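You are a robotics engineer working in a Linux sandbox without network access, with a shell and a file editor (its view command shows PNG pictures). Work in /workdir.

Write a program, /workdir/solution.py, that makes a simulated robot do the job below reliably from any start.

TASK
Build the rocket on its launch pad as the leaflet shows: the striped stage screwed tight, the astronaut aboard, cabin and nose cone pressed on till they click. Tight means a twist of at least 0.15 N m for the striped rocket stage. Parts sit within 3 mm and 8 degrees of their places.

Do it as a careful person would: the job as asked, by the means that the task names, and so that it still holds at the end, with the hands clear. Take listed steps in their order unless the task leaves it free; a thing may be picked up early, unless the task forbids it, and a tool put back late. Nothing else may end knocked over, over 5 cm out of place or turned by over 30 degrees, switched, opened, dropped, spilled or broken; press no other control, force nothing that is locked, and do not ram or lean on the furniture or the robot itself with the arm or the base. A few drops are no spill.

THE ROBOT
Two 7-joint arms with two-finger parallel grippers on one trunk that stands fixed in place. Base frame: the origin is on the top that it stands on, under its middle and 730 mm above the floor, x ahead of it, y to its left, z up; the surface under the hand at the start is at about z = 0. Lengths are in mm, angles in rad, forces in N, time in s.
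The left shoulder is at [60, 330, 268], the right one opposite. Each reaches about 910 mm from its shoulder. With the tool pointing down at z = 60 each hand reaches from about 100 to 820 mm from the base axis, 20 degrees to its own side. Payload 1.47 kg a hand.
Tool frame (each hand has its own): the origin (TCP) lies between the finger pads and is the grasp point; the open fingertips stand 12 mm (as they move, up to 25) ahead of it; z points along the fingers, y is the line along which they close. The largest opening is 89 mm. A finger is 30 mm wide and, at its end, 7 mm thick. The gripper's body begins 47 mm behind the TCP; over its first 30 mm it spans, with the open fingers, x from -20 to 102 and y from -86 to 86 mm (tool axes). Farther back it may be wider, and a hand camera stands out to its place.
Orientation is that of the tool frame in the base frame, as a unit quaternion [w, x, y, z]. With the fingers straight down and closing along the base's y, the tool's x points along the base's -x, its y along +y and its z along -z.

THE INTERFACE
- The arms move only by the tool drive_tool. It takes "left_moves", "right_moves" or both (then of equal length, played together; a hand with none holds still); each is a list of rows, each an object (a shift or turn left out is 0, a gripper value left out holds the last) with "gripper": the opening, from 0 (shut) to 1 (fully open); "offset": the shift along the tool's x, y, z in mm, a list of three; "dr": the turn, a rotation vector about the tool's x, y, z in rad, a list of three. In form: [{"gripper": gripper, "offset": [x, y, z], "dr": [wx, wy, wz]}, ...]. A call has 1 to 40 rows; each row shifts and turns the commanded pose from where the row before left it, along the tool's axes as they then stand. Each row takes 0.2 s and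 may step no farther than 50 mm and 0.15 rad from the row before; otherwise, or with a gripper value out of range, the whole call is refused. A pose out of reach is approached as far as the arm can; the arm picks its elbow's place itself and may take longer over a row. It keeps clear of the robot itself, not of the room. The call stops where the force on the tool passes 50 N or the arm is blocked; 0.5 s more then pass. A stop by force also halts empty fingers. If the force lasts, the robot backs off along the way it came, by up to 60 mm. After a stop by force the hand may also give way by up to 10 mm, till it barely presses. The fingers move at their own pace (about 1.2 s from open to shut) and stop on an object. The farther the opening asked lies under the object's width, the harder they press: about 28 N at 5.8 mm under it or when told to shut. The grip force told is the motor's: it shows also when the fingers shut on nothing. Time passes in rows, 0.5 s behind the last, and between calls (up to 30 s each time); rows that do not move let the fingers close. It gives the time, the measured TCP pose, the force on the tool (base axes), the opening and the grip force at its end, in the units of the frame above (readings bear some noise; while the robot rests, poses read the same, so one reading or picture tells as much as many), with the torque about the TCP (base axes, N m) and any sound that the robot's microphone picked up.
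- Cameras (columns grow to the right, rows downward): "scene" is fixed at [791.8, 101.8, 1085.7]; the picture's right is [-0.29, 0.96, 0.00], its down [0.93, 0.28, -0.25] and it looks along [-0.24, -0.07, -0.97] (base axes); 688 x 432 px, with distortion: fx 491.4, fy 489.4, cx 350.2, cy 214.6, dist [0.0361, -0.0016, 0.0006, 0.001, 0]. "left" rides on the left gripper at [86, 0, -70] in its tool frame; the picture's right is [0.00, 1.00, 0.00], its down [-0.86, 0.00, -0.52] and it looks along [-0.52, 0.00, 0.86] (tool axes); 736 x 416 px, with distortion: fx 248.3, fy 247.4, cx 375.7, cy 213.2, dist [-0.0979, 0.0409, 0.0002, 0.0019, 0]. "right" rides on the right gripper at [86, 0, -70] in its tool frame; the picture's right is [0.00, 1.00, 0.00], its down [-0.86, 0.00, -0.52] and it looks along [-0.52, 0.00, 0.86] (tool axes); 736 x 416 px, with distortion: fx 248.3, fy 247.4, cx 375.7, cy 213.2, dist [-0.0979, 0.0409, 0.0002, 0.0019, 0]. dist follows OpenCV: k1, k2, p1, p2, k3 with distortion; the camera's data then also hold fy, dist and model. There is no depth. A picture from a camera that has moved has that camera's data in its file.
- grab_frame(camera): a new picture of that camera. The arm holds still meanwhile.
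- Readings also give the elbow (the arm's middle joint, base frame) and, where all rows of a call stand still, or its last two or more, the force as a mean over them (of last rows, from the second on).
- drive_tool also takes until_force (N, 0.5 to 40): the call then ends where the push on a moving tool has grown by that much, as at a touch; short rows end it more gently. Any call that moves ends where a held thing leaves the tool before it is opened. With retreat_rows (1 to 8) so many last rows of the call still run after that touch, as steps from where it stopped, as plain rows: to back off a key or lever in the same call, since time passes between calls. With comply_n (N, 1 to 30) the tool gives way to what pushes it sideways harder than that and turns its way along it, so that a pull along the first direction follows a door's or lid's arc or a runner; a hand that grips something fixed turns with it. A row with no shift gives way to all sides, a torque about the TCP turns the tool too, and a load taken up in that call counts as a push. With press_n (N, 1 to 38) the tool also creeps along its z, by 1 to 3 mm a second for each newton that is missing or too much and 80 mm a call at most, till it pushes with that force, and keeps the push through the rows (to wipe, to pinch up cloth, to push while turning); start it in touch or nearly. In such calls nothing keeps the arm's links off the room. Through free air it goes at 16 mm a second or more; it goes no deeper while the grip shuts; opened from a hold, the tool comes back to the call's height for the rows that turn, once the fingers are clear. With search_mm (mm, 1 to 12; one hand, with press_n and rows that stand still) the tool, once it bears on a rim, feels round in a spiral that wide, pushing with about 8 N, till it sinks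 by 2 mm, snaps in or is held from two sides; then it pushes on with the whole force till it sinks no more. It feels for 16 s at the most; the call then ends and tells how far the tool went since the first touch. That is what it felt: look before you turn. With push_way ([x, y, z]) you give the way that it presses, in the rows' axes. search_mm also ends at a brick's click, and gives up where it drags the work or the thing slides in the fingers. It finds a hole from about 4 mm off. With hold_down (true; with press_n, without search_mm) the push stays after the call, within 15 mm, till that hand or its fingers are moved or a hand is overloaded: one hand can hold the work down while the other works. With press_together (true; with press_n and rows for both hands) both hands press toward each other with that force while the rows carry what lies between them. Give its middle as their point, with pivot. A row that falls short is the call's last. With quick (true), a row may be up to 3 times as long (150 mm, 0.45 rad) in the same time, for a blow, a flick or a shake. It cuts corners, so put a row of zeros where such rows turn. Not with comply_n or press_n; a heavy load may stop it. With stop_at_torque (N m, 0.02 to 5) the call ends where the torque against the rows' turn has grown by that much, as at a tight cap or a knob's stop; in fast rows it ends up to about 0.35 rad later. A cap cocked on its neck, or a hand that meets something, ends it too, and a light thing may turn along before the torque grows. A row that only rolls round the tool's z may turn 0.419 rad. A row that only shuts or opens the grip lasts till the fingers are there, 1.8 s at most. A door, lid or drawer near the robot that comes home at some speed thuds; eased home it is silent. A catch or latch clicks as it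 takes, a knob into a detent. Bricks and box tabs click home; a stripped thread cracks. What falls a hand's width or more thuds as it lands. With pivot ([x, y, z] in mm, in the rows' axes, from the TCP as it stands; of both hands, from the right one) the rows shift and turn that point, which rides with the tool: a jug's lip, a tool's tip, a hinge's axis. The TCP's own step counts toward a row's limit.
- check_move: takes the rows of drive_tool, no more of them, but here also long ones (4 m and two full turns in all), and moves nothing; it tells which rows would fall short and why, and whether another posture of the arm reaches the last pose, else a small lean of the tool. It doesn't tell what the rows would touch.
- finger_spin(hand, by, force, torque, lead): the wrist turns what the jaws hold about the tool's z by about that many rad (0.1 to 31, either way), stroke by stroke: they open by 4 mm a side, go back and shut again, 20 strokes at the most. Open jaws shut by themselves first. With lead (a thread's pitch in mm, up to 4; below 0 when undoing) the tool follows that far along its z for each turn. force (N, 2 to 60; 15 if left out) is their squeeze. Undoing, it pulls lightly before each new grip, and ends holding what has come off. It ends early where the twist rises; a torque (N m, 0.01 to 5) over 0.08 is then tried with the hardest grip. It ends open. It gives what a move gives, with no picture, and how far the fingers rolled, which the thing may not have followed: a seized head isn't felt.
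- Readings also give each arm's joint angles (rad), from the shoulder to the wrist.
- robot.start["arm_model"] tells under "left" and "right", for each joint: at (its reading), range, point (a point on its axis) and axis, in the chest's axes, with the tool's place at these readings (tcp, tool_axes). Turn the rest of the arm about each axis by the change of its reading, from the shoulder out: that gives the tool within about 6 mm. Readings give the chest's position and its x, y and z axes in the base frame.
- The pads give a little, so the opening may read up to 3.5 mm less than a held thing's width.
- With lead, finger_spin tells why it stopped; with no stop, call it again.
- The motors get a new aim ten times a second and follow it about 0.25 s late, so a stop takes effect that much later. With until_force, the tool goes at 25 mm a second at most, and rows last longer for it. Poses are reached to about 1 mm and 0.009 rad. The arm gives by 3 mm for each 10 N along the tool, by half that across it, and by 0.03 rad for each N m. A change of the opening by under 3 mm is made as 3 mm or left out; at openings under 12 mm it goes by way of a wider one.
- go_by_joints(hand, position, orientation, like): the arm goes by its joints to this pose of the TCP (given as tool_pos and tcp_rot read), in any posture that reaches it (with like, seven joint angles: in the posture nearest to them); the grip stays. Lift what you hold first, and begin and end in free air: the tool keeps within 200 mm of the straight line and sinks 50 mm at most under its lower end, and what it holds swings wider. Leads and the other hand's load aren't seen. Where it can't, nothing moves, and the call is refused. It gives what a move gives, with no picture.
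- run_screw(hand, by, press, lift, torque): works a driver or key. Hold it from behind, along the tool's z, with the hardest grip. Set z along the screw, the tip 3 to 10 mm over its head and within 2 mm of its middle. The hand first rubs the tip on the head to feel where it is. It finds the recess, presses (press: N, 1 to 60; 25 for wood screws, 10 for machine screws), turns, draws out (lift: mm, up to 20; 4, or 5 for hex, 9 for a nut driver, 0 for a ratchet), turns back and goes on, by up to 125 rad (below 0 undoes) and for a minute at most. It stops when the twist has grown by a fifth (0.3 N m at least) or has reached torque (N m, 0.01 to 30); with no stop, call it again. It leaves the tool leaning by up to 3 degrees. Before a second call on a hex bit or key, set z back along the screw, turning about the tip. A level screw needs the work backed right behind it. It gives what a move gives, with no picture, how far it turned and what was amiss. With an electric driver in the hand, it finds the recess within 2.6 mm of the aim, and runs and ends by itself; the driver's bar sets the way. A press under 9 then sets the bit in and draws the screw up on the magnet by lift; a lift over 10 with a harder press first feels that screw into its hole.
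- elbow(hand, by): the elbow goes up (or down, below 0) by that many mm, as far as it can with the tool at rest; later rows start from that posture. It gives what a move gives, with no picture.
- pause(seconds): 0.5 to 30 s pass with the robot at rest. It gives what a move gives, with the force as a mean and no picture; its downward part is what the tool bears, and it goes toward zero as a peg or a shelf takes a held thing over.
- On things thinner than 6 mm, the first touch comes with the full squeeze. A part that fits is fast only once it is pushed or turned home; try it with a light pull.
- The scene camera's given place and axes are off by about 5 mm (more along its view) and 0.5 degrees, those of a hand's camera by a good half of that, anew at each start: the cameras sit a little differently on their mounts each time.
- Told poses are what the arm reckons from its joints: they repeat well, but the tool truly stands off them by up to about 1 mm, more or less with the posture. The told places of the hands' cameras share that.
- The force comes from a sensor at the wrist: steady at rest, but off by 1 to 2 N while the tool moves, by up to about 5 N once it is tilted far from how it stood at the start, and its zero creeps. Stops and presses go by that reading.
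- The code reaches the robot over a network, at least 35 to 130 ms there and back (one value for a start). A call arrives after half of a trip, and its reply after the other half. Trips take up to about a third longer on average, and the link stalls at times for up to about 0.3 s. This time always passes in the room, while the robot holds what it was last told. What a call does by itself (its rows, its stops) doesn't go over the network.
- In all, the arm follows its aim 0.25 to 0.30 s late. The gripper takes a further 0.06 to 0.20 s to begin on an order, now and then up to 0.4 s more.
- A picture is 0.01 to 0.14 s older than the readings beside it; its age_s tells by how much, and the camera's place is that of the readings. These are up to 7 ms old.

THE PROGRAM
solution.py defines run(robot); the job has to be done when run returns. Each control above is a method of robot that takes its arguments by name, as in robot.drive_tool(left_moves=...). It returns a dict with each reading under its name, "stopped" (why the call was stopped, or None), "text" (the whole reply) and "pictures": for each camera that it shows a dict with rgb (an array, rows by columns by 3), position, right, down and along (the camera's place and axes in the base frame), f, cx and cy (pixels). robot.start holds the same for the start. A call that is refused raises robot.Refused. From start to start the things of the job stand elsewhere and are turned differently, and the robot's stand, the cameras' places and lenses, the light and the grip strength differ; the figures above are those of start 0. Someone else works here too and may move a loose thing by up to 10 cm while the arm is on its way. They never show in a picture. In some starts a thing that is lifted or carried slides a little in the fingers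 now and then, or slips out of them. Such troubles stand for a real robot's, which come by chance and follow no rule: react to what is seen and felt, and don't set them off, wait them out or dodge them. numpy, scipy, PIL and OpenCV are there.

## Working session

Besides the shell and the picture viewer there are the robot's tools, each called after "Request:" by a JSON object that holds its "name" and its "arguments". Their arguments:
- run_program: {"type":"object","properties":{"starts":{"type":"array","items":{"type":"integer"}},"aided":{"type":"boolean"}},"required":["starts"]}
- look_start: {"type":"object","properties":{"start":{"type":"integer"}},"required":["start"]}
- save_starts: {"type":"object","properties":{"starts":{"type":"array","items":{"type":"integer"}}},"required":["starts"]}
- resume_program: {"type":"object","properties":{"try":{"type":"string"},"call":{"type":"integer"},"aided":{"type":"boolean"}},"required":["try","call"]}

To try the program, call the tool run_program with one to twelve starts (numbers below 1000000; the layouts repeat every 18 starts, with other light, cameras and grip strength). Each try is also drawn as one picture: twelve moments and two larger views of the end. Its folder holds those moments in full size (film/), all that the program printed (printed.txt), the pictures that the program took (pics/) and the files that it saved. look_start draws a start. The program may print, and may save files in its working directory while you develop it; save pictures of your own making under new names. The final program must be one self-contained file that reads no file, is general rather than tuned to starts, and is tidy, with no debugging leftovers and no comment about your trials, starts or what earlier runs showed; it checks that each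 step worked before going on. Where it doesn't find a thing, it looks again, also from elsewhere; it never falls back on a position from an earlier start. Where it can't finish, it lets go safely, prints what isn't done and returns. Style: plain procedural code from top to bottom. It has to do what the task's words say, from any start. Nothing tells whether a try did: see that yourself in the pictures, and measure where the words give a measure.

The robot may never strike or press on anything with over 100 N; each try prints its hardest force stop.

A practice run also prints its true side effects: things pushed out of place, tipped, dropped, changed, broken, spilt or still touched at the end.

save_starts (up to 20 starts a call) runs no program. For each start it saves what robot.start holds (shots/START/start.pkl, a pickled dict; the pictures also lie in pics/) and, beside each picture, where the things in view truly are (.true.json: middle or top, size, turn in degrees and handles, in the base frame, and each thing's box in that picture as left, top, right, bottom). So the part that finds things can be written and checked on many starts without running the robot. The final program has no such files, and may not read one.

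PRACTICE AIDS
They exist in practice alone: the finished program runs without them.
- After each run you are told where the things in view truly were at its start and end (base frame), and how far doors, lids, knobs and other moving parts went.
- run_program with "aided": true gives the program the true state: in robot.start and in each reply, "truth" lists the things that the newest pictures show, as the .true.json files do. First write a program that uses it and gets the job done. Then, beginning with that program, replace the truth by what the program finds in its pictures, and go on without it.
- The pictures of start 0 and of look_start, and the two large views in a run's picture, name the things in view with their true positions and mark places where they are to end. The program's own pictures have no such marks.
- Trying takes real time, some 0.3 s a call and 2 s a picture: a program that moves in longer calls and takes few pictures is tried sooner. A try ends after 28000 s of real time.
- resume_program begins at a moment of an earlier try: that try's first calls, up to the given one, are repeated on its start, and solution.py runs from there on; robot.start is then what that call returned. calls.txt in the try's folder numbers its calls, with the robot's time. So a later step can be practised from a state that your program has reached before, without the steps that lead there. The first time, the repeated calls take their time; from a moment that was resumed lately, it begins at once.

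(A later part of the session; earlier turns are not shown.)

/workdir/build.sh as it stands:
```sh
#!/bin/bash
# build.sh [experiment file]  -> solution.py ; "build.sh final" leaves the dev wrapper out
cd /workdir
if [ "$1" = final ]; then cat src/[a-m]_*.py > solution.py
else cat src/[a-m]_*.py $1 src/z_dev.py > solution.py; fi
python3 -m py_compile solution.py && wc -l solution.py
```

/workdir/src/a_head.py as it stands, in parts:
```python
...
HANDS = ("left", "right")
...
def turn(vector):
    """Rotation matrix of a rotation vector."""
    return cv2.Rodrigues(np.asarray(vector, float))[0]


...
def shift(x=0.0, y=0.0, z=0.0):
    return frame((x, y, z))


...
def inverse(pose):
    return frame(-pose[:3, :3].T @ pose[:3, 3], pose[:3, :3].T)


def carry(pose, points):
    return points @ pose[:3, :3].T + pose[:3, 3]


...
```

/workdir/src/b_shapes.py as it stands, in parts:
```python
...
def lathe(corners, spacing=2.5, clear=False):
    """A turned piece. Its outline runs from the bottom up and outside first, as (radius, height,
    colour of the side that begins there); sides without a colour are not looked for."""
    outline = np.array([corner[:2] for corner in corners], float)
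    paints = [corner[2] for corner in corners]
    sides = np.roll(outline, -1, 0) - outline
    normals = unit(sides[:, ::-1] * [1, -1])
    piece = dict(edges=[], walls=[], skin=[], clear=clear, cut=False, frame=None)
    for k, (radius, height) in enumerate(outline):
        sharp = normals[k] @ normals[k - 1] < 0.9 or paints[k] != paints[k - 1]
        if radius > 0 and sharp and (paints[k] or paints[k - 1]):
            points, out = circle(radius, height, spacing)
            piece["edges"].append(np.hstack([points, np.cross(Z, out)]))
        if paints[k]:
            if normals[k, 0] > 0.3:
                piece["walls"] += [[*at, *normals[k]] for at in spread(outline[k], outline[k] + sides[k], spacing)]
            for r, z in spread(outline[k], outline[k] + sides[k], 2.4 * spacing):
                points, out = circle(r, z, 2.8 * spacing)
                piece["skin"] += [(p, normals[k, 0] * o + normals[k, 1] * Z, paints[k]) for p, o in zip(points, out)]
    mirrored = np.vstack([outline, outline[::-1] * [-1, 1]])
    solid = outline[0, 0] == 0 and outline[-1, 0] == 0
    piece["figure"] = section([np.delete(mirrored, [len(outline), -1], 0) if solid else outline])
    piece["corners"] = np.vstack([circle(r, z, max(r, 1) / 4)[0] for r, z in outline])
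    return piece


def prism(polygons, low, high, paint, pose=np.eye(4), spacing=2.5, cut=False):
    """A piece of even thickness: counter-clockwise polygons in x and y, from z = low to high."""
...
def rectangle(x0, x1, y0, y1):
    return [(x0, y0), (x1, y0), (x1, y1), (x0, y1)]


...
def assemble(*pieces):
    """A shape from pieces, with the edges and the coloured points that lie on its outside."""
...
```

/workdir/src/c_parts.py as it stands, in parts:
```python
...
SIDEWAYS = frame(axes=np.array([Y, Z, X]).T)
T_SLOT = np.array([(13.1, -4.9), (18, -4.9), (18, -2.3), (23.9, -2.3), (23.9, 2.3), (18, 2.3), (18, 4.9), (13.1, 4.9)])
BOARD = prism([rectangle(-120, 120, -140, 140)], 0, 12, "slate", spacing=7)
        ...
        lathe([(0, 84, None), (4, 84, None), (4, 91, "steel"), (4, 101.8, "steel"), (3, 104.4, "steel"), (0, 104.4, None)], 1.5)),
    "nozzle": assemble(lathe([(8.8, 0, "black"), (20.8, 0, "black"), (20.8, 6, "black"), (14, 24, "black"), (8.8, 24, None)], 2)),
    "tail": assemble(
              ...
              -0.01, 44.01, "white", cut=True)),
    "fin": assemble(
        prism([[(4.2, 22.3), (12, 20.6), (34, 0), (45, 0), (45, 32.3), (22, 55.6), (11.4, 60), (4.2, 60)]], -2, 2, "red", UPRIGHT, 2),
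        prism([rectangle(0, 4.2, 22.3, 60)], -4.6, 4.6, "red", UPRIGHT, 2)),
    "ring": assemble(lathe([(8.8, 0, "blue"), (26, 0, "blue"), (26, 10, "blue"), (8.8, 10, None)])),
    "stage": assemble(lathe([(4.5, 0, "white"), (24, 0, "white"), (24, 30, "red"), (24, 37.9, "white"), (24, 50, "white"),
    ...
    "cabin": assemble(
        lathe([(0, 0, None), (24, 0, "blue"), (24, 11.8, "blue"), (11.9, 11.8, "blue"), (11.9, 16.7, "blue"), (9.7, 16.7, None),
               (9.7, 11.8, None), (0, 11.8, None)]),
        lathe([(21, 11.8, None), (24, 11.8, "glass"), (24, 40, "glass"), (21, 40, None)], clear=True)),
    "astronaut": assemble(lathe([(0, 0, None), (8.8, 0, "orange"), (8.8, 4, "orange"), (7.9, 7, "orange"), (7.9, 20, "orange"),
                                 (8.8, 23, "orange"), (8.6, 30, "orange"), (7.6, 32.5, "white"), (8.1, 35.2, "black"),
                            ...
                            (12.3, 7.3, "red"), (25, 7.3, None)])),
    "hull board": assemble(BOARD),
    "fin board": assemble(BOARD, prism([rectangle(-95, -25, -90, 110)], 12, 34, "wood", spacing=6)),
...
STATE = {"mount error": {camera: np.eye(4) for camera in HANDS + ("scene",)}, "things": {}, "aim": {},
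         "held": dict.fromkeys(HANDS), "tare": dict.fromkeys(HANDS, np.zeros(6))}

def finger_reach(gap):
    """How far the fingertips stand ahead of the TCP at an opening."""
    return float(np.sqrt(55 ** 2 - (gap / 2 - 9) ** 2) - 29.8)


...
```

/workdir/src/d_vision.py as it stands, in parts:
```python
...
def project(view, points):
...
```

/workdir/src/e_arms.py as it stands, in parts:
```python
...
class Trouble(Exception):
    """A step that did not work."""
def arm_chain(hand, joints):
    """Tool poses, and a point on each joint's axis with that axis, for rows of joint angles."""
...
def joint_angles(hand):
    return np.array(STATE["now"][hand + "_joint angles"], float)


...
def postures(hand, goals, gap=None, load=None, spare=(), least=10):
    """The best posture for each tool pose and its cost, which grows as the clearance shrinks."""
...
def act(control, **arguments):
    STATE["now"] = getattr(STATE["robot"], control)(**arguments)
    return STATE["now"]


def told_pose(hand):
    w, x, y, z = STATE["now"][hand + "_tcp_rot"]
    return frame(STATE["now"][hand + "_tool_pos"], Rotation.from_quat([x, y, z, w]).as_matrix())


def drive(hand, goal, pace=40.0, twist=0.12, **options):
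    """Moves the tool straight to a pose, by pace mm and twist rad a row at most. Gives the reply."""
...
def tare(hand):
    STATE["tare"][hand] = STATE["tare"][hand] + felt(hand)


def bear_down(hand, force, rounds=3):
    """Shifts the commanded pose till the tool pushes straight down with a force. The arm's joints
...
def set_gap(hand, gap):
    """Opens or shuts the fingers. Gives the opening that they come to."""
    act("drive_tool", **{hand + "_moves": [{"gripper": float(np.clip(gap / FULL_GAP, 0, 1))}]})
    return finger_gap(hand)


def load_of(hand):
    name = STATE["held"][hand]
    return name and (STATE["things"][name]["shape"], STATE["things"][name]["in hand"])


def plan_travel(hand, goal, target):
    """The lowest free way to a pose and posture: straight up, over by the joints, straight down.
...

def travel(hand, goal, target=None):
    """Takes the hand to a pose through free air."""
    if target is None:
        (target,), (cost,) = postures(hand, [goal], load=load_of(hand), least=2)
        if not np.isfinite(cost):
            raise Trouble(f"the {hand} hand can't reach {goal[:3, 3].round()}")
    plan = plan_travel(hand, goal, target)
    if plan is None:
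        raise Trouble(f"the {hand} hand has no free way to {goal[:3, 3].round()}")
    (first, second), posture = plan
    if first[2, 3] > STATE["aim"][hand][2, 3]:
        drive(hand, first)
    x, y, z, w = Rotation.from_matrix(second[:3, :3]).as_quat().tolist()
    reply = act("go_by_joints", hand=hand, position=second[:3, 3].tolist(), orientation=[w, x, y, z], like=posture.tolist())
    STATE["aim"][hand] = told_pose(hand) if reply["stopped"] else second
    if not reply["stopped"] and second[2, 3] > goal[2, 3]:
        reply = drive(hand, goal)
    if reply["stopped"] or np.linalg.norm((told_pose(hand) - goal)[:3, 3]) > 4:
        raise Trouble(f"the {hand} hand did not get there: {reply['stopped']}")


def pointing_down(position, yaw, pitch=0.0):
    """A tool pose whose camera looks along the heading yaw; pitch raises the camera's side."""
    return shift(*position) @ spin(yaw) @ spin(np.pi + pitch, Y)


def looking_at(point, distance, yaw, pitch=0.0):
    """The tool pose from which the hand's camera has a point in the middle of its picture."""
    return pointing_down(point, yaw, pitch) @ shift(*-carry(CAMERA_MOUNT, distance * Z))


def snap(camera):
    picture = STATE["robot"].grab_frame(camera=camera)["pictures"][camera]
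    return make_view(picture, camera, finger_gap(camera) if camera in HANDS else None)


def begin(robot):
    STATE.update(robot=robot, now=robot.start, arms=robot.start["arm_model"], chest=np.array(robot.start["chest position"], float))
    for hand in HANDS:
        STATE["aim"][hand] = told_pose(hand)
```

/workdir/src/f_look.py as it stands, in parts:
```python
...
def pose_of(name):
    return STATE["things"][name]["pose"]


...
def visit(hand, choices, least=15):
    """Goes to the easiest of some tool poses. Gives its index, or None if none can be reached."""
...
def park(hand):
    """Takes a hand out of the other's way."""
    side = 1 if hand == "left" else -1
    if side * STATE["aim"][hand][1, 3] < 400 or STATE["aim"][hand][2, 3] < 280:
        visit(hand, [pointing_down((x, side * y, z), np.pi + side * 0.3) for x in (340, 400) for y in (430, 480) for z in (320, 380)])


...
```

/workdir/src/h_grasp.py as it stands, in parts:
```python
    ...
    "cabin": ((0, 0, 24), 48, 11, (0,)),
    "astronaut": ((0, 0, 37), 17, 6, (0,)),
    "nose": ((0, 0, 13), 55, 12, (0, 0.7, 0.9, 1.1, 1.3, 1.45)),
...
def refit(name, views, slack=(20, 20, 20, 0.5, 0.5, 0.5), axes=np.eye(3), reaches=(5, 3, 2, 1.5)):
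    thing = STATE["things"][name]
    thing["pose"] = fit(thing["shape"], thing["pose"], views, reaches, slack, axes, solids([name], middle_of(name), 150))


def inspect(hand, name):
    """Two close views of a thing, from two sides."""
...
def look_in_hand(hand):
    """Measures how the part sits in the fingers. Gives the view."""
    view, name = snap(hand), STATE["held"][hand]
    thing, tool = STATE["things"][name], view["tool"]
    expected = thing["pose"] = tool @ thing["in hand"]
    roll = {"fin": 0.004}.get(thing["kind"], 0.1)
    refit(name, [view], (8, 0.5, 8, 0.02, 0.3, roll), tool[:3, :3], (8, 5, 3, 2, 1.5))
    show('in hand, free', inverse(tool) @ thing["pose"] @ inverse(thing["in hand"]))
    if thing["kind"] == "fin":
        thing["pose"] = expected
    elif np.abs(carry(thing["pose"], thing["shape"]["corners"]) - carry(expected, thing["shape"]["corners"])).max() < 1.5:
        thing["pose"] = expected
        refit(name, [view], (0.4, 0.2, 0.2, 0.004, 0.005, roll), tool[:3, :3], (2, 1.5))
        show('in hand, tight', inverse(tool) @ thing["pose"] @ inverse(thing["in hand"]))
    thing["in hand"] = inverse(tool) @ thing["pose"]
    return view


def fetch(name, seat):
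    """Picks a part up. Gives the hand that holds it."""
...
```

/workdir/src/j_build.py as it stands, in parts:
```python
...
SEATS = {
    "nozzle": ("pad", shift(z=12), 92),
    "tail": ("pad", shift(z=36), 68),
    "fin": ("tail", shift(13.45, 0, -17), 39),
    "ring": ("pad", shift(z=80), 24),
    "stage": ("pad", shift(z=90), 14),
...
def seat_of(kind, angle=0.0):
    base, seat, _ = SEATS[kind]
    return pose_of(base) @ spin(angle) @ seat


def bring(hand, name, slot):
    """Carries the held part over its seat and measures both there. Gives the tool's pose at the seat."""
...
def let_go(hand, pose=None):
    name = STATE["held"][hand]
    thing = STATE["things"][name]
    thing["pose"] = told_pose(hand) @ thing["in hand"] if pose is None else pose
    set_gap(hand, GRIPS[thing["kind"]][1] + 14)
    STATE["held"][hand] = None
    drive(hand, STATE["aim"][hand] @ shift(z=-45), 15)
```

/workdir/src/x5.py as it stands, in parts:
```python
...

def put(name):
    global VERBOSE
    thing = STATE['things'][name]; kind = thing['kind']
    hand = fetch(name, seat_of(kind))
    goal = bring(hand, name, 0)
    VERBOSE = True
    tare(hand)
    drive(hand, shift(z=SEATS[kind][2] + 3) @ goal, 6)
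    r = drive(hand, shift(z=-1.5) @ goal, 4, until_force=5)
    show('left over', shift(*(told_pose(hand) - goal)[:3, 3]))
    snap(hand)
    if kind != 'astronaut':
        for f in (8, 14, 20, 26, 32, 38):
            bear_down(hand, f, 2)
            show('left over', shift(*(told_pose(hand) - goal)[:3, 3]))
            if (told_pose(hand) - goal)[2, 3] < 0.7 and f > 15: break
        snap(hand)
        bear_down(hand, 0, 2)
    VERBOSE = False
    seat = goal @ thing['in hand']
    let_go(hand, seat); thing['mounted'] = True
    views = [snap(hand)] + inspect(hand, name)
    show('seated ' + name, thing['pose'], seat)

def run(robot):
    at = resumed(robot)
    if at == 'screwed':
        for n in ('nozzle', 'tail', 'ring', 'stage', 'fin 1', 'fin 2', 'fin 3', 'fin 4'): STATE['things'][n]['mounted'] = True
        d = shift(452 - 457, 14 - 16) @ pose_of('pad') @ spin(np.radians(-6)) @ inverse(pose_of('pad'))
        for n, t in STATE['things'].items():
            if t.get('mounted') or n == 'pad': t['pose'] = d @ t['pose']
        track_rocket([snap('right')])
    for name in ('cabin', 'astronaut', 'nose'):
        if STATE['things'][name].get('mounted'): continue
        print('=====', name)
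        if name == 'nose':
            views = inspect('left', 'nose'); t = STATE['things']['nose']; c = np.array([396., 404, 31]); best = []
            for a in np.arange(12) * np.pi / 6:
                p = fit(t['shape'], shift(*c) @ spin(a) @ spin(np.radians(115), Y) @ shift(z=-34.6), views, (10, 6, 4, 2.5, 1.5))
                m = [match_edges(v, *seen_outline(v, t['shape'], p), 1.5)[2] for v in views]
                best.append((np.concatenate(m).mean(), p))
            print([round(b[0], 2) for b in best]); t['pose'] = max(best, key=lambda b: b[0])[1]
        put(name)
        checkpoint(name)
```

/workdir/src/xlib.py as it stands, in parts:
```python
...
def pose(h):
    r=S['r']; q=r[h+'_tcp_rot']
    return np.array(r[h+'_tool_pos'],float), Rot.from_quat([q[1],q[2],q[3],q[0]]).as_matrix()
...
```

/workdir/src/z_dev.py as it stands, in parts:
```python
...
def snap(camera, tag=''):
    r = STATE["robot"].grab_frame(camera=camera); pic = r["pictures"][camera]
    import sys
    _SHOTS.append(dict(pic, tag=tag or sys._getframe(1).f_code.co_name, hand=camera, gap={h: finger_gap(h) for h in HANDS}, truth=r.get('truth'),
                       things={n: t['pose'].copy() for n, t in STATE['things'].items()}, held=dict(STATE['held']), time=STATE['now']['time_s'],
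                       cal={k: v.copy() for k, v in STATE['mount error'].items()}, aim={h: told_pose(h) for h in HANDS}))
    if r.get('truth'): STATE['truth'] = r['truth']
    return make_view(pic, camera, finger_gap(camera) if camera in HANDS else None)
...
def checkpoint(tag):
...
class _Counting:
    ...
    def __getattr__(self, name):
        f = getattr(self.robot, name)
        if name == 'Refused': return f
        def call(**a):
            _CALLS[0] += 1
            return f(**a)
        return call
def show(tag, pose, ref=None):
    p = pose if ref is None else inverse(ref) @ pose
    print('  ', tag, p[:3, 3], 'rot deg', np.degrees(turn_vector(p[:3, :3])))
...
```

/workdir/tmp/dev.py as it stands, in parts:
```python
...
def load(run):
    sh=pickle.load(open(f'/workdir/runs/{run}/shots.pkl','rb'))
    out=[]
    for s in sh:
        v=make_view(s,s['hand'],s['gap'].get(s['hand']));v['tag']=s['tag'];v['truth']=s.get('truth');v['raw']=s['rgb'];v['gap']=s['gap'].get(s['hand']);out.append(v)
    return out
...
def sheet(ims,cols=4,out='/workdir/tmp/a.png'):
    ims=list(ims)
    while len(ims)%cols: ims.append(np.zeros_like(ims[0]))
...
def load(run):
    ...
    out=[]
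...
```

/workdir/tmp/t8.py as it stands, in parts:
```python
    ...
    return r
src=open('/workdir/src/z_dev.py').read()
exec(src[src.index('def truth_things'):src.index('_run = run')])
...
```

View /workdir/tmp/a.png

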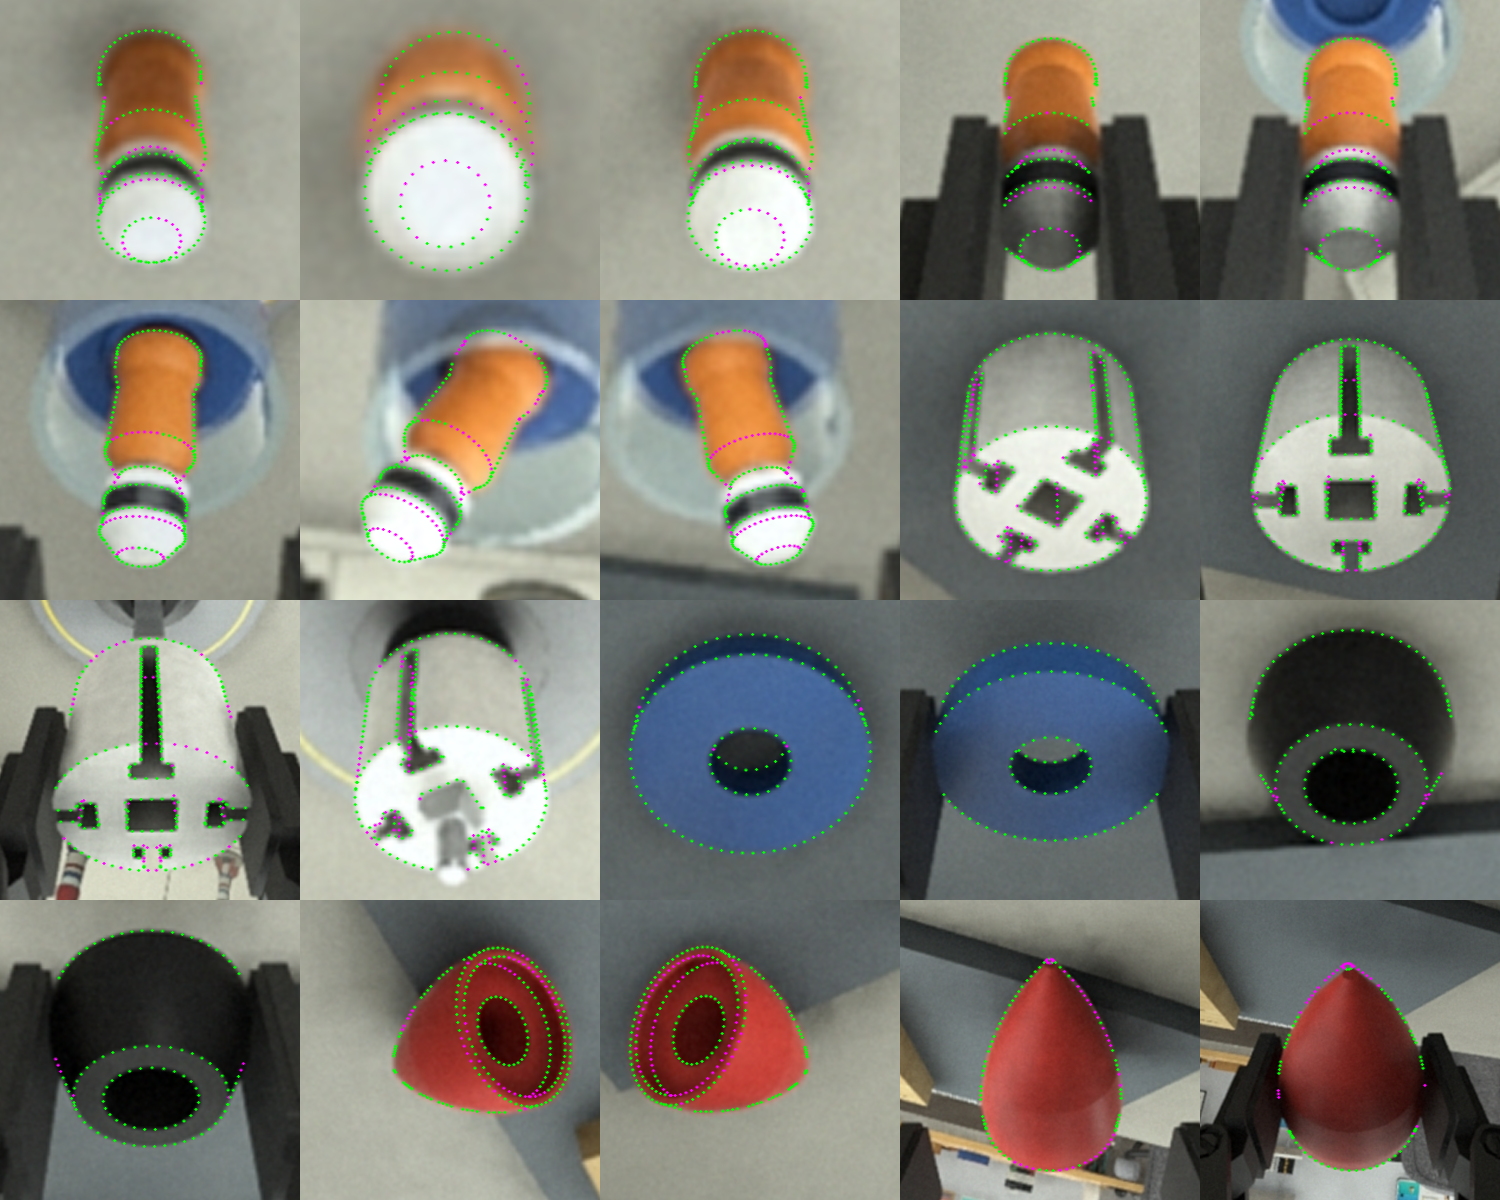

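```bash
cd /workdir; python3 - <<'E'
s=open('/workdir/src/c_parts.py').read()
a=s.index('    "astronaut": assemble(');b=s.index('    "hull board"')
s=s[:a]+'''    "astronaut": assemble(lathe([(0, 0, "orange"), (8.9, 0, "orange"), (8.9, 4.6, "orange"), (7.75, 8.6, "orange"), (8.75, 23.5, "orange"),
                                 (5.7, 29.9, "white"), (7.0, 32.4, "white"), (7.9, 34.9, "black"), (7.9, 39.5, "white"),
                                 (7.6, 42, "white"), (4.3, 46, "white"), (0, 46, None)], 1.5)),
    "nose": assemble(lathe([(24.4, 0, "red"), (27.45, 0, "red"), (27.6, 10, "red"), (26.1, 20, "red"), (23.25, 30, "red"), (19.25, 40, "red"),
                            (14.5, 50, "red"), (8.5, 60, "red"), (1.1, 69.4, "red"), (0, 69.4, None), (0, 30, None), (12.2, 30, None),
                            (12.2, 7, "red"), (24.4, 7, None)])),
'''+s[b:]
a=s.index('    "nozzle": assemble(');b=s.index('    "fin": assemble')
s=s[:a]+'''    "nozzle": assemble(lathe([(8.7, 0, "black"), (20.7, 0, "black"), (20.7, 8, "black"), (14, 24, "black"), (8.7, 24, None)], 2)),
    "tail": assemble(
        lathe([(0, 0, "white"), (24.1, 0, "white"), (24.1, 44, "white"), (0, 44, None)]),
        prism([T_SLOT @ turn(k * np.pi / 2 * Z)[:2, :2] for k in range(4)], 4.7, 44.01, "white", cut=True),
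        prism([rectangle(-6.15, 6.15, -6.15, 6.15)], -0.01, 44.01, "white", cut=True)),
'''+s[b:]
s=s.replace("[(13.1, -4.9), (18, -4.9), (18, -2.3), (23.9, -2.3), (23.9, 2.3), (18, 2.3), (18, 4.9), (13.1, 4.9)]","[(13.2, -4.9), (17.9, -4.9), (17.9, -2.3), (23.9, -2.3), (23.9, 2.3), (17.9, 2.3), (17.9, 4.9), (13.2, 4.9)]")
s=s.replace('''[(8.8, 0, "blue"), (26, 0, "blue"), (26, 10, "blue"), (8.8, 10, None)]''','''[(8.8, 0, "blue"), (26, 0, "blue"), (26, 9.9, "blue"), (8.8, 9.9, None)]''')
s=s.replace('''[(0, 0, None), (24, 0, "blue"), (24, 11.8''','''[(0, 7, None), (17.3, 7, None), (17.3, 0, "blue"), (24, 0, "blue"), (24, 11.8''')
s=s.replace('''"tare": dict.fromkeys(HANDS, np.zeros(6))}''','''"tare": dict.fromkeys(HANDS, np.zeros(6)), "clicks": 0}''')
open('/workdir/src/c_parts.py','w').write(s)
s=open('/workdir/src/b_shapes.py').read()
s=s.replace("normals[k] @ normals[k - 1] < 0.9","normals[k] @ normals[k - 1] < 0.68")
open('/workdir/src/b_shapes.py','w').write(s)
s=open('/workdir/src/e_arms.py').read()
a=s.index('def travel(');b=s.index('def pointing_down')
s=s[:a]+'''def swing_over(hand, pose, posture):
    """Goes by the joints to a pose and posture, in shorter hops if the whole way is refused."""
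    for hops in (1, 3, 8):
        way = np.linspace(joint_angles(hand), posture, hops + 1)[1:]
        try:
            for joints, stop in zip(way, [*arm_chain(hand, way)[0][:-1], pose]):
                x, y, z, w = Rotation.from_matrix(stop[:3, :3]).as_quat().tolist()
                reply = act("go_by_joints", hand=hand, position=stop[:3, 3].tolist(), orientation=[w, x, y, z], like=joints.tolist())
                STATE["aim"][hand] = told_pose(hand) if reply["stopped"] else stop
                if reply["stopped"]:
                    break
            return reply
        except STATE["robot"].Refused:
            continue
    raise Trouble(f"the {hand} arm found no way to {pose[:3, 3].round()}")


def travel(hand, goal, target=None):
    """Takes the hand to a pose through free air."""
    if target is None:
        (target,), (cost,) = postures(hand, [goal], load=load_of(hand), least=2)
        if not np.isfinite(cost):
            raise Trouble(f"the {hand} hand can't reach {goal[:3, 3].round()}")
    plan = plan_travel(hand, goal, target)
    if plan is None:
        raise Trouble(f"the {hand} hand has no free way to {goal[:3, 3].round()}")
    (first, second), posture = plan
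    if first[2, 3] > STATE["aim"][hand][2, 3]:
        drive(hand, first)
    reply = swing_over(hand, second, posture)
    if not reply["stopped"] and second[2, 3] > goal[2, 3]:
        reply = drive(hand, goal)
    if reply["stopped"] or np.linalg.norm((told_pose(hand) - goal)[:3, 3]) > 4:
        raise Trouble(f"the {hand} hand did not get there: {reply['stopped']}")


'''+s[b:]
s=s.replace('''    STATE["now"] = getattr(STATE["robot"], control)(**arguments)
''','''    STATE["now"] = getattr(STATE["robot"], control)(**arguments)
    STATE["clicks"] += "click" in STATE["now"]["text"]
''')
open('/workdir/src/e_arms.py','w').write(s)
s=open('/workdir/src/h_grasp.py').read()
a=s.index('''    if thing["kind"] == "fin":
        thing["pose"] = expected''');b=s.index('''    thing["in hand"] = inverse(tool) @ thing["pose"]''')
s=s[:a]+'''    corners = thing["shape"]["corners"]
    slid = np.abs(project(view, carry(thing["pose"], corners)) - project(view, carry(expected, corners))).max()
    print('   slid px', round(slid, 1))
    if slid < 4:
        thing["pose"] = expected
        refit(name, [view], (0.3, 0.2, 0.08, 0.004, 0.003, roll), tool[:3, :3], (2.5, 1.5))
        show('in hand, tight', inverse(tool) @ thing["pose"] @ inverse(thing["in hand"]))
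'''+s[b:]
s=s.replace('''(0, 0, 37), 17, 6''','''(0, 0, 37), 16, 6''')
open('/workdir/src/h_grasp.py','w').write(s)

s=open('/workdir/src/x5.py').read()
a=s.index('def put(');b=s.index('def run(')
s=s[:a]+'''def press_home(name):
    global VERBOSE
    top, gap = dict(cabin=(40, 38), nose=(69.4, 0))[name]
    hand = 'left'
    set_gap(hand, gap)
    touch = [pose_of(name) @ pointing_down((0, 0, top), a) @ shift(0, 3.5 * (gap == 0), -finger_reach(gap)) for a in np.arange(8) * np.pi / 4]
    k = visit(hand, [shift(z=12) @ t for t in touch], 5)
    VERBOSE = True; tare(hand); clicks = STATE['clicks']
    drive(hand, shift(z=-5) @ touch[k], 3, until_force=4)
    for f in (9, 15, 21, 27, 33, 38, 42):
        bear_down(hand, f, 2)
        show('left over', shift(*(told_pose(hand) - touch[k])[:3, 3]))
        if STATE['clicks'] > clicks: break
    bear_down(hand, 0, 1)
    drive(hand, shift(z=20) @ STATE['aim'][hand], 10)
    VERBOSE = False

def put(name):
    global VERBOSE
    thing = STATE['things'][name]; kind = thing['kind']
    hand = fetch(name, seat_of(kind))
    goal = bring(hand, name, 0)
    print('   q', joint_angles(hand), 'tool z', goal[:3, 2])
    VERBOSE = True
    tare(hand)
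    drive(hand, shift(z=SEATS[kind][2] + 3) @ goal, 6)
    r = drive(hand, shift(z=-1.5) @ goal, 2, until_force=4)
    show('left over', shift(*(told_pose(hand) - goal)[:3, 3]))
    snap(hand)
    VERBOSE = False
    seat = goal @ thing['in hand']
    let_go(hand, seat); thing['mounted'] = True
    snap(hand)
    if name == 'nose': checkpoint('nose on'); press_home(name)
    refit(name, inspect(hand, name))
    show('seated ' + name, thing['pose'], seat)

'''+s[b:]
s=s.replace("    for name in ('cabin', 'astronaut', 'nose'):","    if at == 'cabin': press_home('cabin')\n    for name in ('cabin', 'astronaut', 'nose'):")
open('/workdir/src/x5.py','w').write(s)
E
./build.sh src/x5.py; grep pause runs/013_start0/calls.txt
```

```text
1063 solution.py
23 28.1 s pause
53 65.3 s pause
83 103.4 s pause
114 146.9 s pause
148 191.2 s pause
175 223.5 s pause
200 255.5 s pause
226 288.3 s pause
254 323.2 s pause
333 472.2 s pause
374 519.8 s pause
403 554.9 s pause
```

Request:
{"name": "resume_program", "arguments": {"try": "013_start0", "call": 374, "aided": true}}

```text
start 0: the program ran to its end; ended at 666 s after 111 calls; force stops 0; side effects: none; picture: runs/014_start0/film.png
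truly, at the start (base frame, mm): launch pad middle [457.0, 16.0, 52.0], turned 115.0 degrees; rocket nozzle middle [441.0, -149.0, 12.0], turned -55.0 degrees; slotted tail section middle [431.0, -313.0, 34.0], turned -164.0 degrees; locking ring middle [534.0, -254.0, 17.0], turned 102.0 degrees; rocket fin middle [587.0, 275.0, 43.0], turned 85.0 degrees; rocket fin middle [537.0, 279.0, 43.0], turned 85.0 degrees; rocket fin middle [488.0, 283.0, 43.0], turned 85.0 degrees; rocket fin middle [438.0, 287.0, 43.0], turned 85.0 degrees; astronaut figure middle [451.0, 170.0, 23.0], turned -25.0 degrees; striped rocket stage middle [647.0, -34.0, 29.0], turned 164.0 degrees; rocket cabin middle [592.0, 122.0, 20.0], turned 91.0 degrees; nose cone middle [398.0, 404.0, 31.0], turned -147.0 degrees; toy rocket leaflet middle [174.0, 6.0, 133.0], turned 89.0 degrees; hull board middle [491.0, -296.0, 6.0], turned 88.0 degrees; fin board middle [527.0, 341.0, 17.0], turned 85.0 degrees
truly, at the end (base frame, mm): launch pad middle [452.0, 14.0, 52.0], turned 109.0 degrees; rocket nozzle middle [452.0, 14.0, 24.0], turned -73.0 degrees; slotted tail section middle [452.0, 14.0, 58.0], turned -161.0 degrees; locking ring middle [452.0, 14.0, 85.0], turned 104.0 degrees; rocket fin middle [419.0, 3.0, 49.0], turned -161.0 degrees; rocket fin middle [464.0, -20.0, 49.0], turned -71.0 degrees; rocket fin middle [486.0, 26.0, 49.0], turned 19.0 degrees; rocket fin middle [441.0, 48.0, 49.0], turned 109.0 degrees; astronaut figure middle [452.0, 14.0, 175.0], turned -71.0 degrees; striped rocket stage middle [452.0, 14.0, 118.0], turned 165.0 degrees; rocket cabin middle [452.0, 14.0, 160.0], turned 96.0 degrees; nose cone middle [452.0, 14.0, 208.0], turned 116.0 degrees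; hull board middle [491.0, -296.0, 6.0], turned 88.0 degrees; toy rocket leaflet middle [174.0, 6.0, 133.0], turned 89.0 degrees
1  0.17]
   slid px 3.2
   in hand, tight [-0.04  0.22 -0.  ] rot deg [-0.    0.   -0.21]
   base cabin [-0.32  0.42  0.01] rot deg [0.01 0.   0.01]
   q [ 0.17  0.36  0.    2.46 -1.18 -1.17  0.3 ] tool z [ 0.31 -0.91 -0.26]
   . 625.1 drive_tool left  [448.1, 22.5, 218.3] F [-1.3, -1.3, -0.5] gap 54.4 
   . 628.5 drive_tool left {'until_force': 4} [448.2, 22.7, 197.0] F [-1.5, -1.0, -0.3] gap 54.4 stopped in row 14 (left hand): the force on the tool changed by as much as was asked; the commanded pose now lies on the row's line, as far along as the tool got
   left over [-0.18 -0.33  7.9 ] rot deg [0. 0. 0.]
== checkpoint nose on time 632.5 call 86
   . 642.2 drive_tool left {'until_force': 4} [447.9, 11.0, 267.7] F [-0.2, 0.1, 1.3] gap 0.0 stopped in row 6 (left hand): the force on the tool changed by as much as was asked; the commanded pose now lies on the row's line, as far along as the tool got
   . 643.5 drive_tool left  [447.5, 11.4, 267.3] F [0.2, 0.0, 8.1] gap 0.0 
   left over [-0.31 -0.53  0.1 ] rot deg [0. 0. 0.]
   . 644.7 drive_tool left  [447.8, 11.5, 267.2] F [-0.3, -0.3, 13.1] gap 0.0 
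   . 645.5 drive_tool left  [447.8, 11.6, 267.1] F [0.1, -0.4, 15.6] gap 0.0 
   left over [-0.01 -0.33 -0.1 ] rot deg [0. 0. 0.]
   . 646.6 drive_tool left  [447.7, 11.5, 266.9] F [-0.1, -0.1, 19.4] gap 0.0 
   . 647.4 drive_tool left  [447.6, 11.8, 266.0] F [-0.9, 0.5, 19.7] gap 0.0 heard: snap
   left over [-0.21 -0.13 -1.2 ] rot deg [0. 0. 0.]
   . 648.7 drive_tool left  [447.3, 11.9, 265.9] F [-0.2, 0.3, 25.6] gap 0.0 
   . 649.5 drive_tool left  [447.2, 12.1, 265.8] F [0.1, -0.5, 26.3] gap 0.0 
   left over [-0.61  0.17 -1.4 ] rot deg [0. 0. 0.]
   . 650.8 drive_tool left  [447.4, 12.0, 265.8] F [-2.2, 1.2, 32.2] gap 0.0 
   . 651.6 drive_tool left  [447.1, 12.1, 265.7] F [-0.6, 0.1, 32.9] gap 0.0 
   left over [-0.71  0.17 -1.5 ] rot deg [0. 0. 0.]
   . 652.6 drive_tool left  [447.1, 12.3, 265.7] F [-0.4, -0.4, 36.7] gap 0.0 
   . 653.5 drive_tool left  [446.5, 12.2, 266.0] F [0.6, 0.0, 38.1] gap 0.0 
   left over [-1.31  0.27 -1.2 ] rot deg [0. 0. 0.]
   . 654.5 drive_tool left  [446.6, 12.1, 265.9] F [-0.5, 0.9, 42.6] gap 0.0 
   left over [-1.21  0.17 -1.3 ] rot deg [0. 0. 0.]
   . 658.0 drive_tool left  [447.0, 12.3, 266.5] F [1.5, -2.3, 8.0] gap 0.0 
   . 659.2 drive_tool left  [445.0, 14.4, 280.3] F [-0.1, 0.0, 0.2] gap 0.0 
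   seated nose [0.35 0.33 0.2 ] rot deg [0.22 1.19 0.08]
== checkpoint nose time 665.9 call 111
real 249 cpu 7 pictures 20
```

```bash
cd /workdir; cat runs/014_start0/printed.txt | cut -c1-200 | sed 's/drive_tool left//' | head -48
```

```text
   . 525.3  {'until_force': 4} [451.3, 14.4, 205.7] F [0.0, 0.1, 0.9] gap 37.6 stopped in row 6 (left hand): the force on the tool changed by as much as was asked; the commanded pose no
   . 526.5   [451.4, 14.1, 205.5] F [-0.5, 0.7, 7.8] gap 37.6 
   . 527.4   [451.3, 14.3, 205.4] F [0.1, -0.2, 8.7] gap 37.6 
   left over [0.03 0.28 0.47] rot deg [0. 0. 0.]
   . 528.6   [451.0, 14.1, 205.2] F [-0.4, 0.9, 14.2] gap 38.4 
   left over [-0.27  0.08  0.27] rot deg [0. 0. 0.]
   . 529.8   [450.6, 14.0, 205.0] F [0.1, 0.3, 18.9] gap 38.8 
   . 531.6   [450.6, 13.8, 204.3] F [-0.2, 0.4, 20.1] gap 40.8 
   left over [-0.67 -0.22 -0.63] rot deg [0. 0. 0.]
   . 533.4   [450.2, 13.6, 204.4] F [0.7, -1.6, 25.1] gap 36.0 heard: snap
   . 534.3   [450.1, 13.4, 204.3] F [-0.5, 0.8, 26.9] gap 36.4 
   left over [-1.17 -0.62 -0.63] rot deg [0. 0. 0.]
   . 535.5   [450.1, 13.4, 204.1] F [-2.3, 1.4, 33.3] gap 37.2 
   . 536.4   [450.0, 13.4, 204.3] F [0.6, -0.5, 32.6] gap 36.8 
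   left over [-1.27 -0.62 -0.63] rot deg [0. 0. 0.]
   . 538.1   [450.1, 13.7, 200.4] F [0.9, 0.7, 33.5] gap 51.2 
   . 539.7   [449.9, 13.6, 203.0] F [0.2, 0.1, 40.0] gap 42.4 
   left over [-1.37 -0.42 -1.93] rot deg [0. 0. 0.]
   . 541.1   [450.0, 13.9, 203.3] F [0.0, 0.2, 42.0] gap 41.2 
   left over [-1.27 -0.12 -1.63] rot deg [0. 0. 0.]
   . 546.0   [449.1, 12.7, 204.4] F [-1.3, 0.0, 2.0] gap 37.6 stopped in row 14 (left hand): the held thing left the tool; the commanded pose is now the measured one
   . 547.2   [449.5, 13.6, 224.0] F [0.2, 0.0, -0.1] gap 37.6 
===== astronaut
   seen astronaut [449.07 169.15   0.69] rot deg [ -0.61   0.72 -32.95]
   grasp cost 1.1297190168112627
   close [ 0.06  0.13 -0.32] rot deg [0.1  0.27 3.09]
   gripped astronaut 16.0 [0.0, 0.3, 0.5] 27.3
   in hand, free [0.56 0.09 0.  ] rot deg [-0.3  -0.45 -0.04]
   slid px 0.9
   in hand, tight [0.28 0.15 0.02] rot deg [-0.09 -0.06  0.08]
   in hand, free [ 0.52 -0.05 -0.45] rot deg [-0.3  -0.11 -0.01]
   slid px 0.5
   in hand, tight [ 0.08  0.03 -0.01] rot deg [-0.08  0.02 -0.07]
   base cabin [-0.03 -0.51 -0.05] rot deg [ 0.    0.01 -0.  ]
   q [ 0.68  0.08  0.01  1.88 -0.    1.17  0.19] tool z [ 0.01 -0.   -1.  ]
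   . 573.6   [450.7, 14.1, 239.8] F [0.5, 0.2, 0.3] gap 16.0 
   . 577.7  {'until_force': 4} [451.0, 14.0, 211.4] F [0.0, 0.6, 0.1] gap 16.0 stopped in row 17 (left hand): the force on the tool changed by as much as was asked; the commanded pose n
   left over [0.01 0.14 2.58] rot deg [0. 0. 0.]
   seated astronaut [-1.11 -0.3  -0.5 ] rot deg [-0.46  0.64 12.23]
== checkpoint astronaut time 585.8 call 47
===== nose
[np.float32(0.15), np.float32(0.14), np.float32(0.15), np.float32(0.11), np.float32(0.21), np.float32(0.23), np.float32(0.67), np.float32(0.64), np.float32(0.23), np.float32(0.18), np.float32(0.13), n
   seen nose [425.62 410.67  45.56] rot deg [143.34   4.53 -89.43]
   grasp cost 8.810944176605922
   close [-0.43 -0.07 -0.19] rot deg [-0.03  0.32 -0.15]
   gripped nose 54.4 [0.4, 0.0, 0.0] 27.9
   in hand, free [-0.39  0.37  0.99] rot deg [-0.    1.55  0.15]
   slid px 2.7
```

```bash
cd /workdir
sed -i 's/"click" in STATE\["now"\]\["text"\]/"snap" in STATE["now"]["text"]/' src/e_arms.py
cat > src/x6.py <<'E'

def run(robot):
    begin(robot)
    for hand in HANDS:
        set_gap(hand, 0)
        drive(hand, shift(z=max(0, 350 - STATE['aim'][hand][2, 3])) @ STATE['aim'][hand])
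    for hand in HANDS: park(hand)
    for hand, side in zip(HANDS, (1, -1)):
        for x, y, yaw, pitch in ((540, 20, np.pi - 0.55, 0.3), (330, 230, -np.pi / 2, 0.35), (520, 340, np.pi, 0.35)):
            k = visit(hand, [looking_at((x, side * y, 0), d, side * yaw, pitch) for d in (450, 480)])
            print(hand, k, STATE['aim'][hand][:3, 3], joint_angles(hand))
            if k is not None: snap(hand, 'survey')
        park(hand)
    snap('scene', 'survey')
    pickle.dump(robot.start['truth'], open('truth0.pkl', 'wb'))
E
python3 - <<'E'
s=open('/workdir/src/z_dev.py').read()
s=s.replace("aim={h: told_pose(h) for h in HANDS}))","aim={h: told_pose(h) for h in HANDS}, joints={h: joint_angles(h) for h in HANDS}, arms=STATE['arms'], chest=STATE['chest']))")
s=s.replace("        if name == 'Refused': return f","        if name == 'Refused': return f")
open('/workdir/src/z_dev.py','w').write(s)
E
./build.sh src/x6.py
```

```text
1012 solution.py
```

Request:
{"name": "run_program", "arguments": {"starts": [0,14], "aided": true}}

```text
start 0: the program ran to its end; ended at 35 s after 21 calls; force stops 0; side effects: none; picture: runs/015_start0/film.png
truly, at the start (base frame, mm): launch pad middle [457.0, 16.0, 52.0], turned 115.0 degrees; rocket nozzle middle [441.0, -149.0, 12.0], turned -55.0 degrees; slotted tail section middle [431.0, -313.0, 34.0], turned -164.0 degrees; locking ring middle [534.0, -254.0, 17.0], turned 102.0 degrees; rocket fin middle [587.0, 275.0, 43.0], turned 85.0 degrees; rocket fin middle [537.0, 279.0, 43.0], turned 85.0 degrees; rocket fin middle [488.0, 283.0, 43.0], turned 85.0 degrees; rocket fin middle [438.0, 287.0, 43.0], turned 85.0 degrees; astronaut figure middle [451.0, 170.0, 23.0], turned -25.0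 degrees; striped rocket stage middle [647.0, -34.0, 29.0], turned 164.0 degrees; rocket cabin middle [592.0, 122.0, 20.0], turned 91.0 degrees; nose cone middle [398.0, 404.0, 31.0], turned -147.0 degrees; toy rocket leaflet middle [174.0, 6.0, 133.0], turned 89.0 degrees; hull board middle [491.0, -296.0, 6.0], turned 88.0 degrees; fin board middle [527.0, 341.0, 17.0], turned 85.0 degrees
truly, at the end (base frame, mm): launch pad middle [457.0, 16.0, 52.0], turned 115.0 degrees; rocket nozzle middle [441.0, -149.0, 12.0], turned -55.0 degrees; slotted tail section middle [431.0, -313.0, 34.0], turned -164.0 degrees; locking ring middle [534.0, -254.0, 17.0], turned 102.0 degrees; rocket fin middle [587.0, 275.0, 43.0], turned 85.0 degrees; rocket fin middle [537.0, 279.0, 43.0], turned 85.0 degrees; rocket fin middle [488.0, 283.0, 43.0], turned 85.0 degrees; rocket fin middle [438.0, 287.0, 43.0], turned 85.0 degrees; astronaut figure middle [451.0, 170.0, 23.0], turned -25.0 degrees; striped rocket stage middle [647.0, -34.0, 29.0], turned 164.0 degrees; rocket cabin middle [592.0, 122.0, 20.0], turned 91.0 degrees; nose cone middle [398.0, 404.0, 31.0], turned -147.0 degrees; fin board middle [527.0, 341.0, 17.0], turned 85.0 degrees; hull board middle [491.0, -296.0, 6.0], turned 88.0 degrees; green test lead middle [381.0, 590.0, 3.0]; green lead plug middle [281.0, 552.0, 7.0], turned 90.0 degrees
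left 1 [586.28  -8.37 373.56] [ 0.56  0.29  0.03  1.35 -0.02  1.21  0.03]
left 1 [330.   265.55 375.81] [ 0.5  -0.56  0.01  2.13 -0.3   1.73  2.05]
left 1 [555.55 340.   375.81] [ 0.   -0.21 -0.02  1.96  0.    1.04 -0.02]
right 1 [586.28   8.37 373.56] [ 0.56  0.28  0.02  1.36 -0.01  1.2   0.02]
right 1 [ 330.   -265.55  375.81] [ 0.5  -0.56  0.01  2.13 -0.3   1.73  2.06]
right 1 [ 555.55 -340.    375.81] [-0.02 -0.21 -0.01  1.96  0.01  1.04 -0.02]
real 30 cpu 0 pictures 7

start 14: the program ran to its end; ended at 36 s after 21 calls; force stops 0; side effects: none; picture: runs/015_start14/film.png
truly, at the start (base frame, mm): launch pad middle [385.0, 80.0, 52.0], turned 26.0 degrees; rocket nozzle middle [353.0, -248.0, 20.0], turned -108.0 degrees; slotted tail section middle [90.0, -117.0, 34.0], turned -136.0 degrees; locking ring middle [183.0, -262.0, 17.0], turned -169.0 degrees; rocket fin middle [639.0, 156.0, 43.0], turned 46.0 degrees; rocket fin middle [603.0, 191.0, 43.0], turned 46.0 degrees; rocket fin middle [567.0, 225.0, 43.0], turned 46.0 degrees; rocket fin middle [531.0, 259.0, 43.0], turned 46.0 degrees; astronaut figure middle [776.0, 121.0, 23.0], turned -135.0 degrees; striped rocket stage middle [262.0, -96.0, 41.0], turned 85.0 degrees; rocket cabin middle [671.0, 56.0, 26.0], turned -66.0 degrees; nose cone middle [736.0, 444.0, 20.0], turned -82.0 degrees; toy rocket leaflet middle [228.0, 256.0, 133.0], turned 41.0 degrees; hull board middle [222.0, -164.0, 6.0], turned 41.0 degrees; fin board middle [635.0, 245.0, 17.0], turned 46.0 degrees
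truly, at the end (base frame, mm): launch pad middle [385.0, 80.0, 52.0], turned 26.0 degrees; rocket nozzle middle [353.0, -248.0, 20.0], turned -108.0 degrees; slotted tail section middle [90.0, -117.0, 34.0], turned -136.0 degrees; locking ring middle [183.0, -262.0, 17.0], turned -169.0 degrees; rocket fin middle [639.0, 156.0, 43.0], turned 46.0 degrees; rocket fin middle [603.0, 191.0, 43.0], turned 46.0 degrees; rocket fin middle [567.0, 225.0, 43.0], turned 46.0 degrees; rocket fin middle [531.0, 259.0, 43.0], turned 46.0 degrees; astronaut figure middle [776.0, 121.0, 23.0], turned -135.0 degrees; striped rocket stage middle [262.0, -96.0, 41.0], turned 85.0 degrees; rocket cabin middle [671.0, 56.0, 26.0], turned -66.0 degrees; nose cone middle [736.0, 444.0, 20.0], turned -82.0 degrees; toy rocket leaflet middle [241.0, 244.0, 133.0], turned 44.0 degrees; green lead plug middle [659.0, 546.0, 7.0], turned 45.0 degrees; fin board middle [635.0, 245.0, 17.0], turned 46.0 degrees; hull board middle [222.0, -164.0, 6.0], turned 41.0 degrees
left 1 [586.28  -8.37 373.56] [ 0.56  0.29  0.02  1.36 -0.02  1.2   0.04]
left 1 [330.   265.55 375.81] [ 0.5  -0.56  0.01  2.13 -0.3   1.73  2.06]
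left 1 [555.55 340.   375.81] [-0.02 -0.21  0.    1.96  0.01  1.05 -0.03]
right 1 [586.28   8.37 373.56] [ 0.56  0.28  0.01  1.36 -0.01  1.2   0.02]
right 1 [ 330.   -265.55  375.81] [ 0.5  -0.55  0.01  2.13 -0.3   1.74  2.06]
right 1 [ 555.55 -340.    375.81] [ 0.01 -0.22 -0.02  1.97  0.    1.04 -0.02]
real 32 cpu 0 pictures 7
```

```bash
cd /workdir; ls runs; cat > tmp/t9.py <<'E'
exec(open('/workdir/tmp/dev.py').read())
sh=load(sys.argv[1])
sheet([cv2.resize(v['raw'][...,::-1],(600,340),interpolation=cv2.INTER_AREA) for v in sh],3)
E
python3 tmp/t9.py 016
```

```text
002_start1
003_start0
004_start0
005_start0
006_start0
007_start0
008_start0
009_start0
010_start0
011_start0
012_start0
013_start0
014_start0
015_start0
015_start14Traceback (most recent call last):
  File "/workdir/tmp/t9.py", line 2, in <module>
    sh=load(sys.argv[1])
  File "<string>", line 84, in load
IndexError: list index out of range
```

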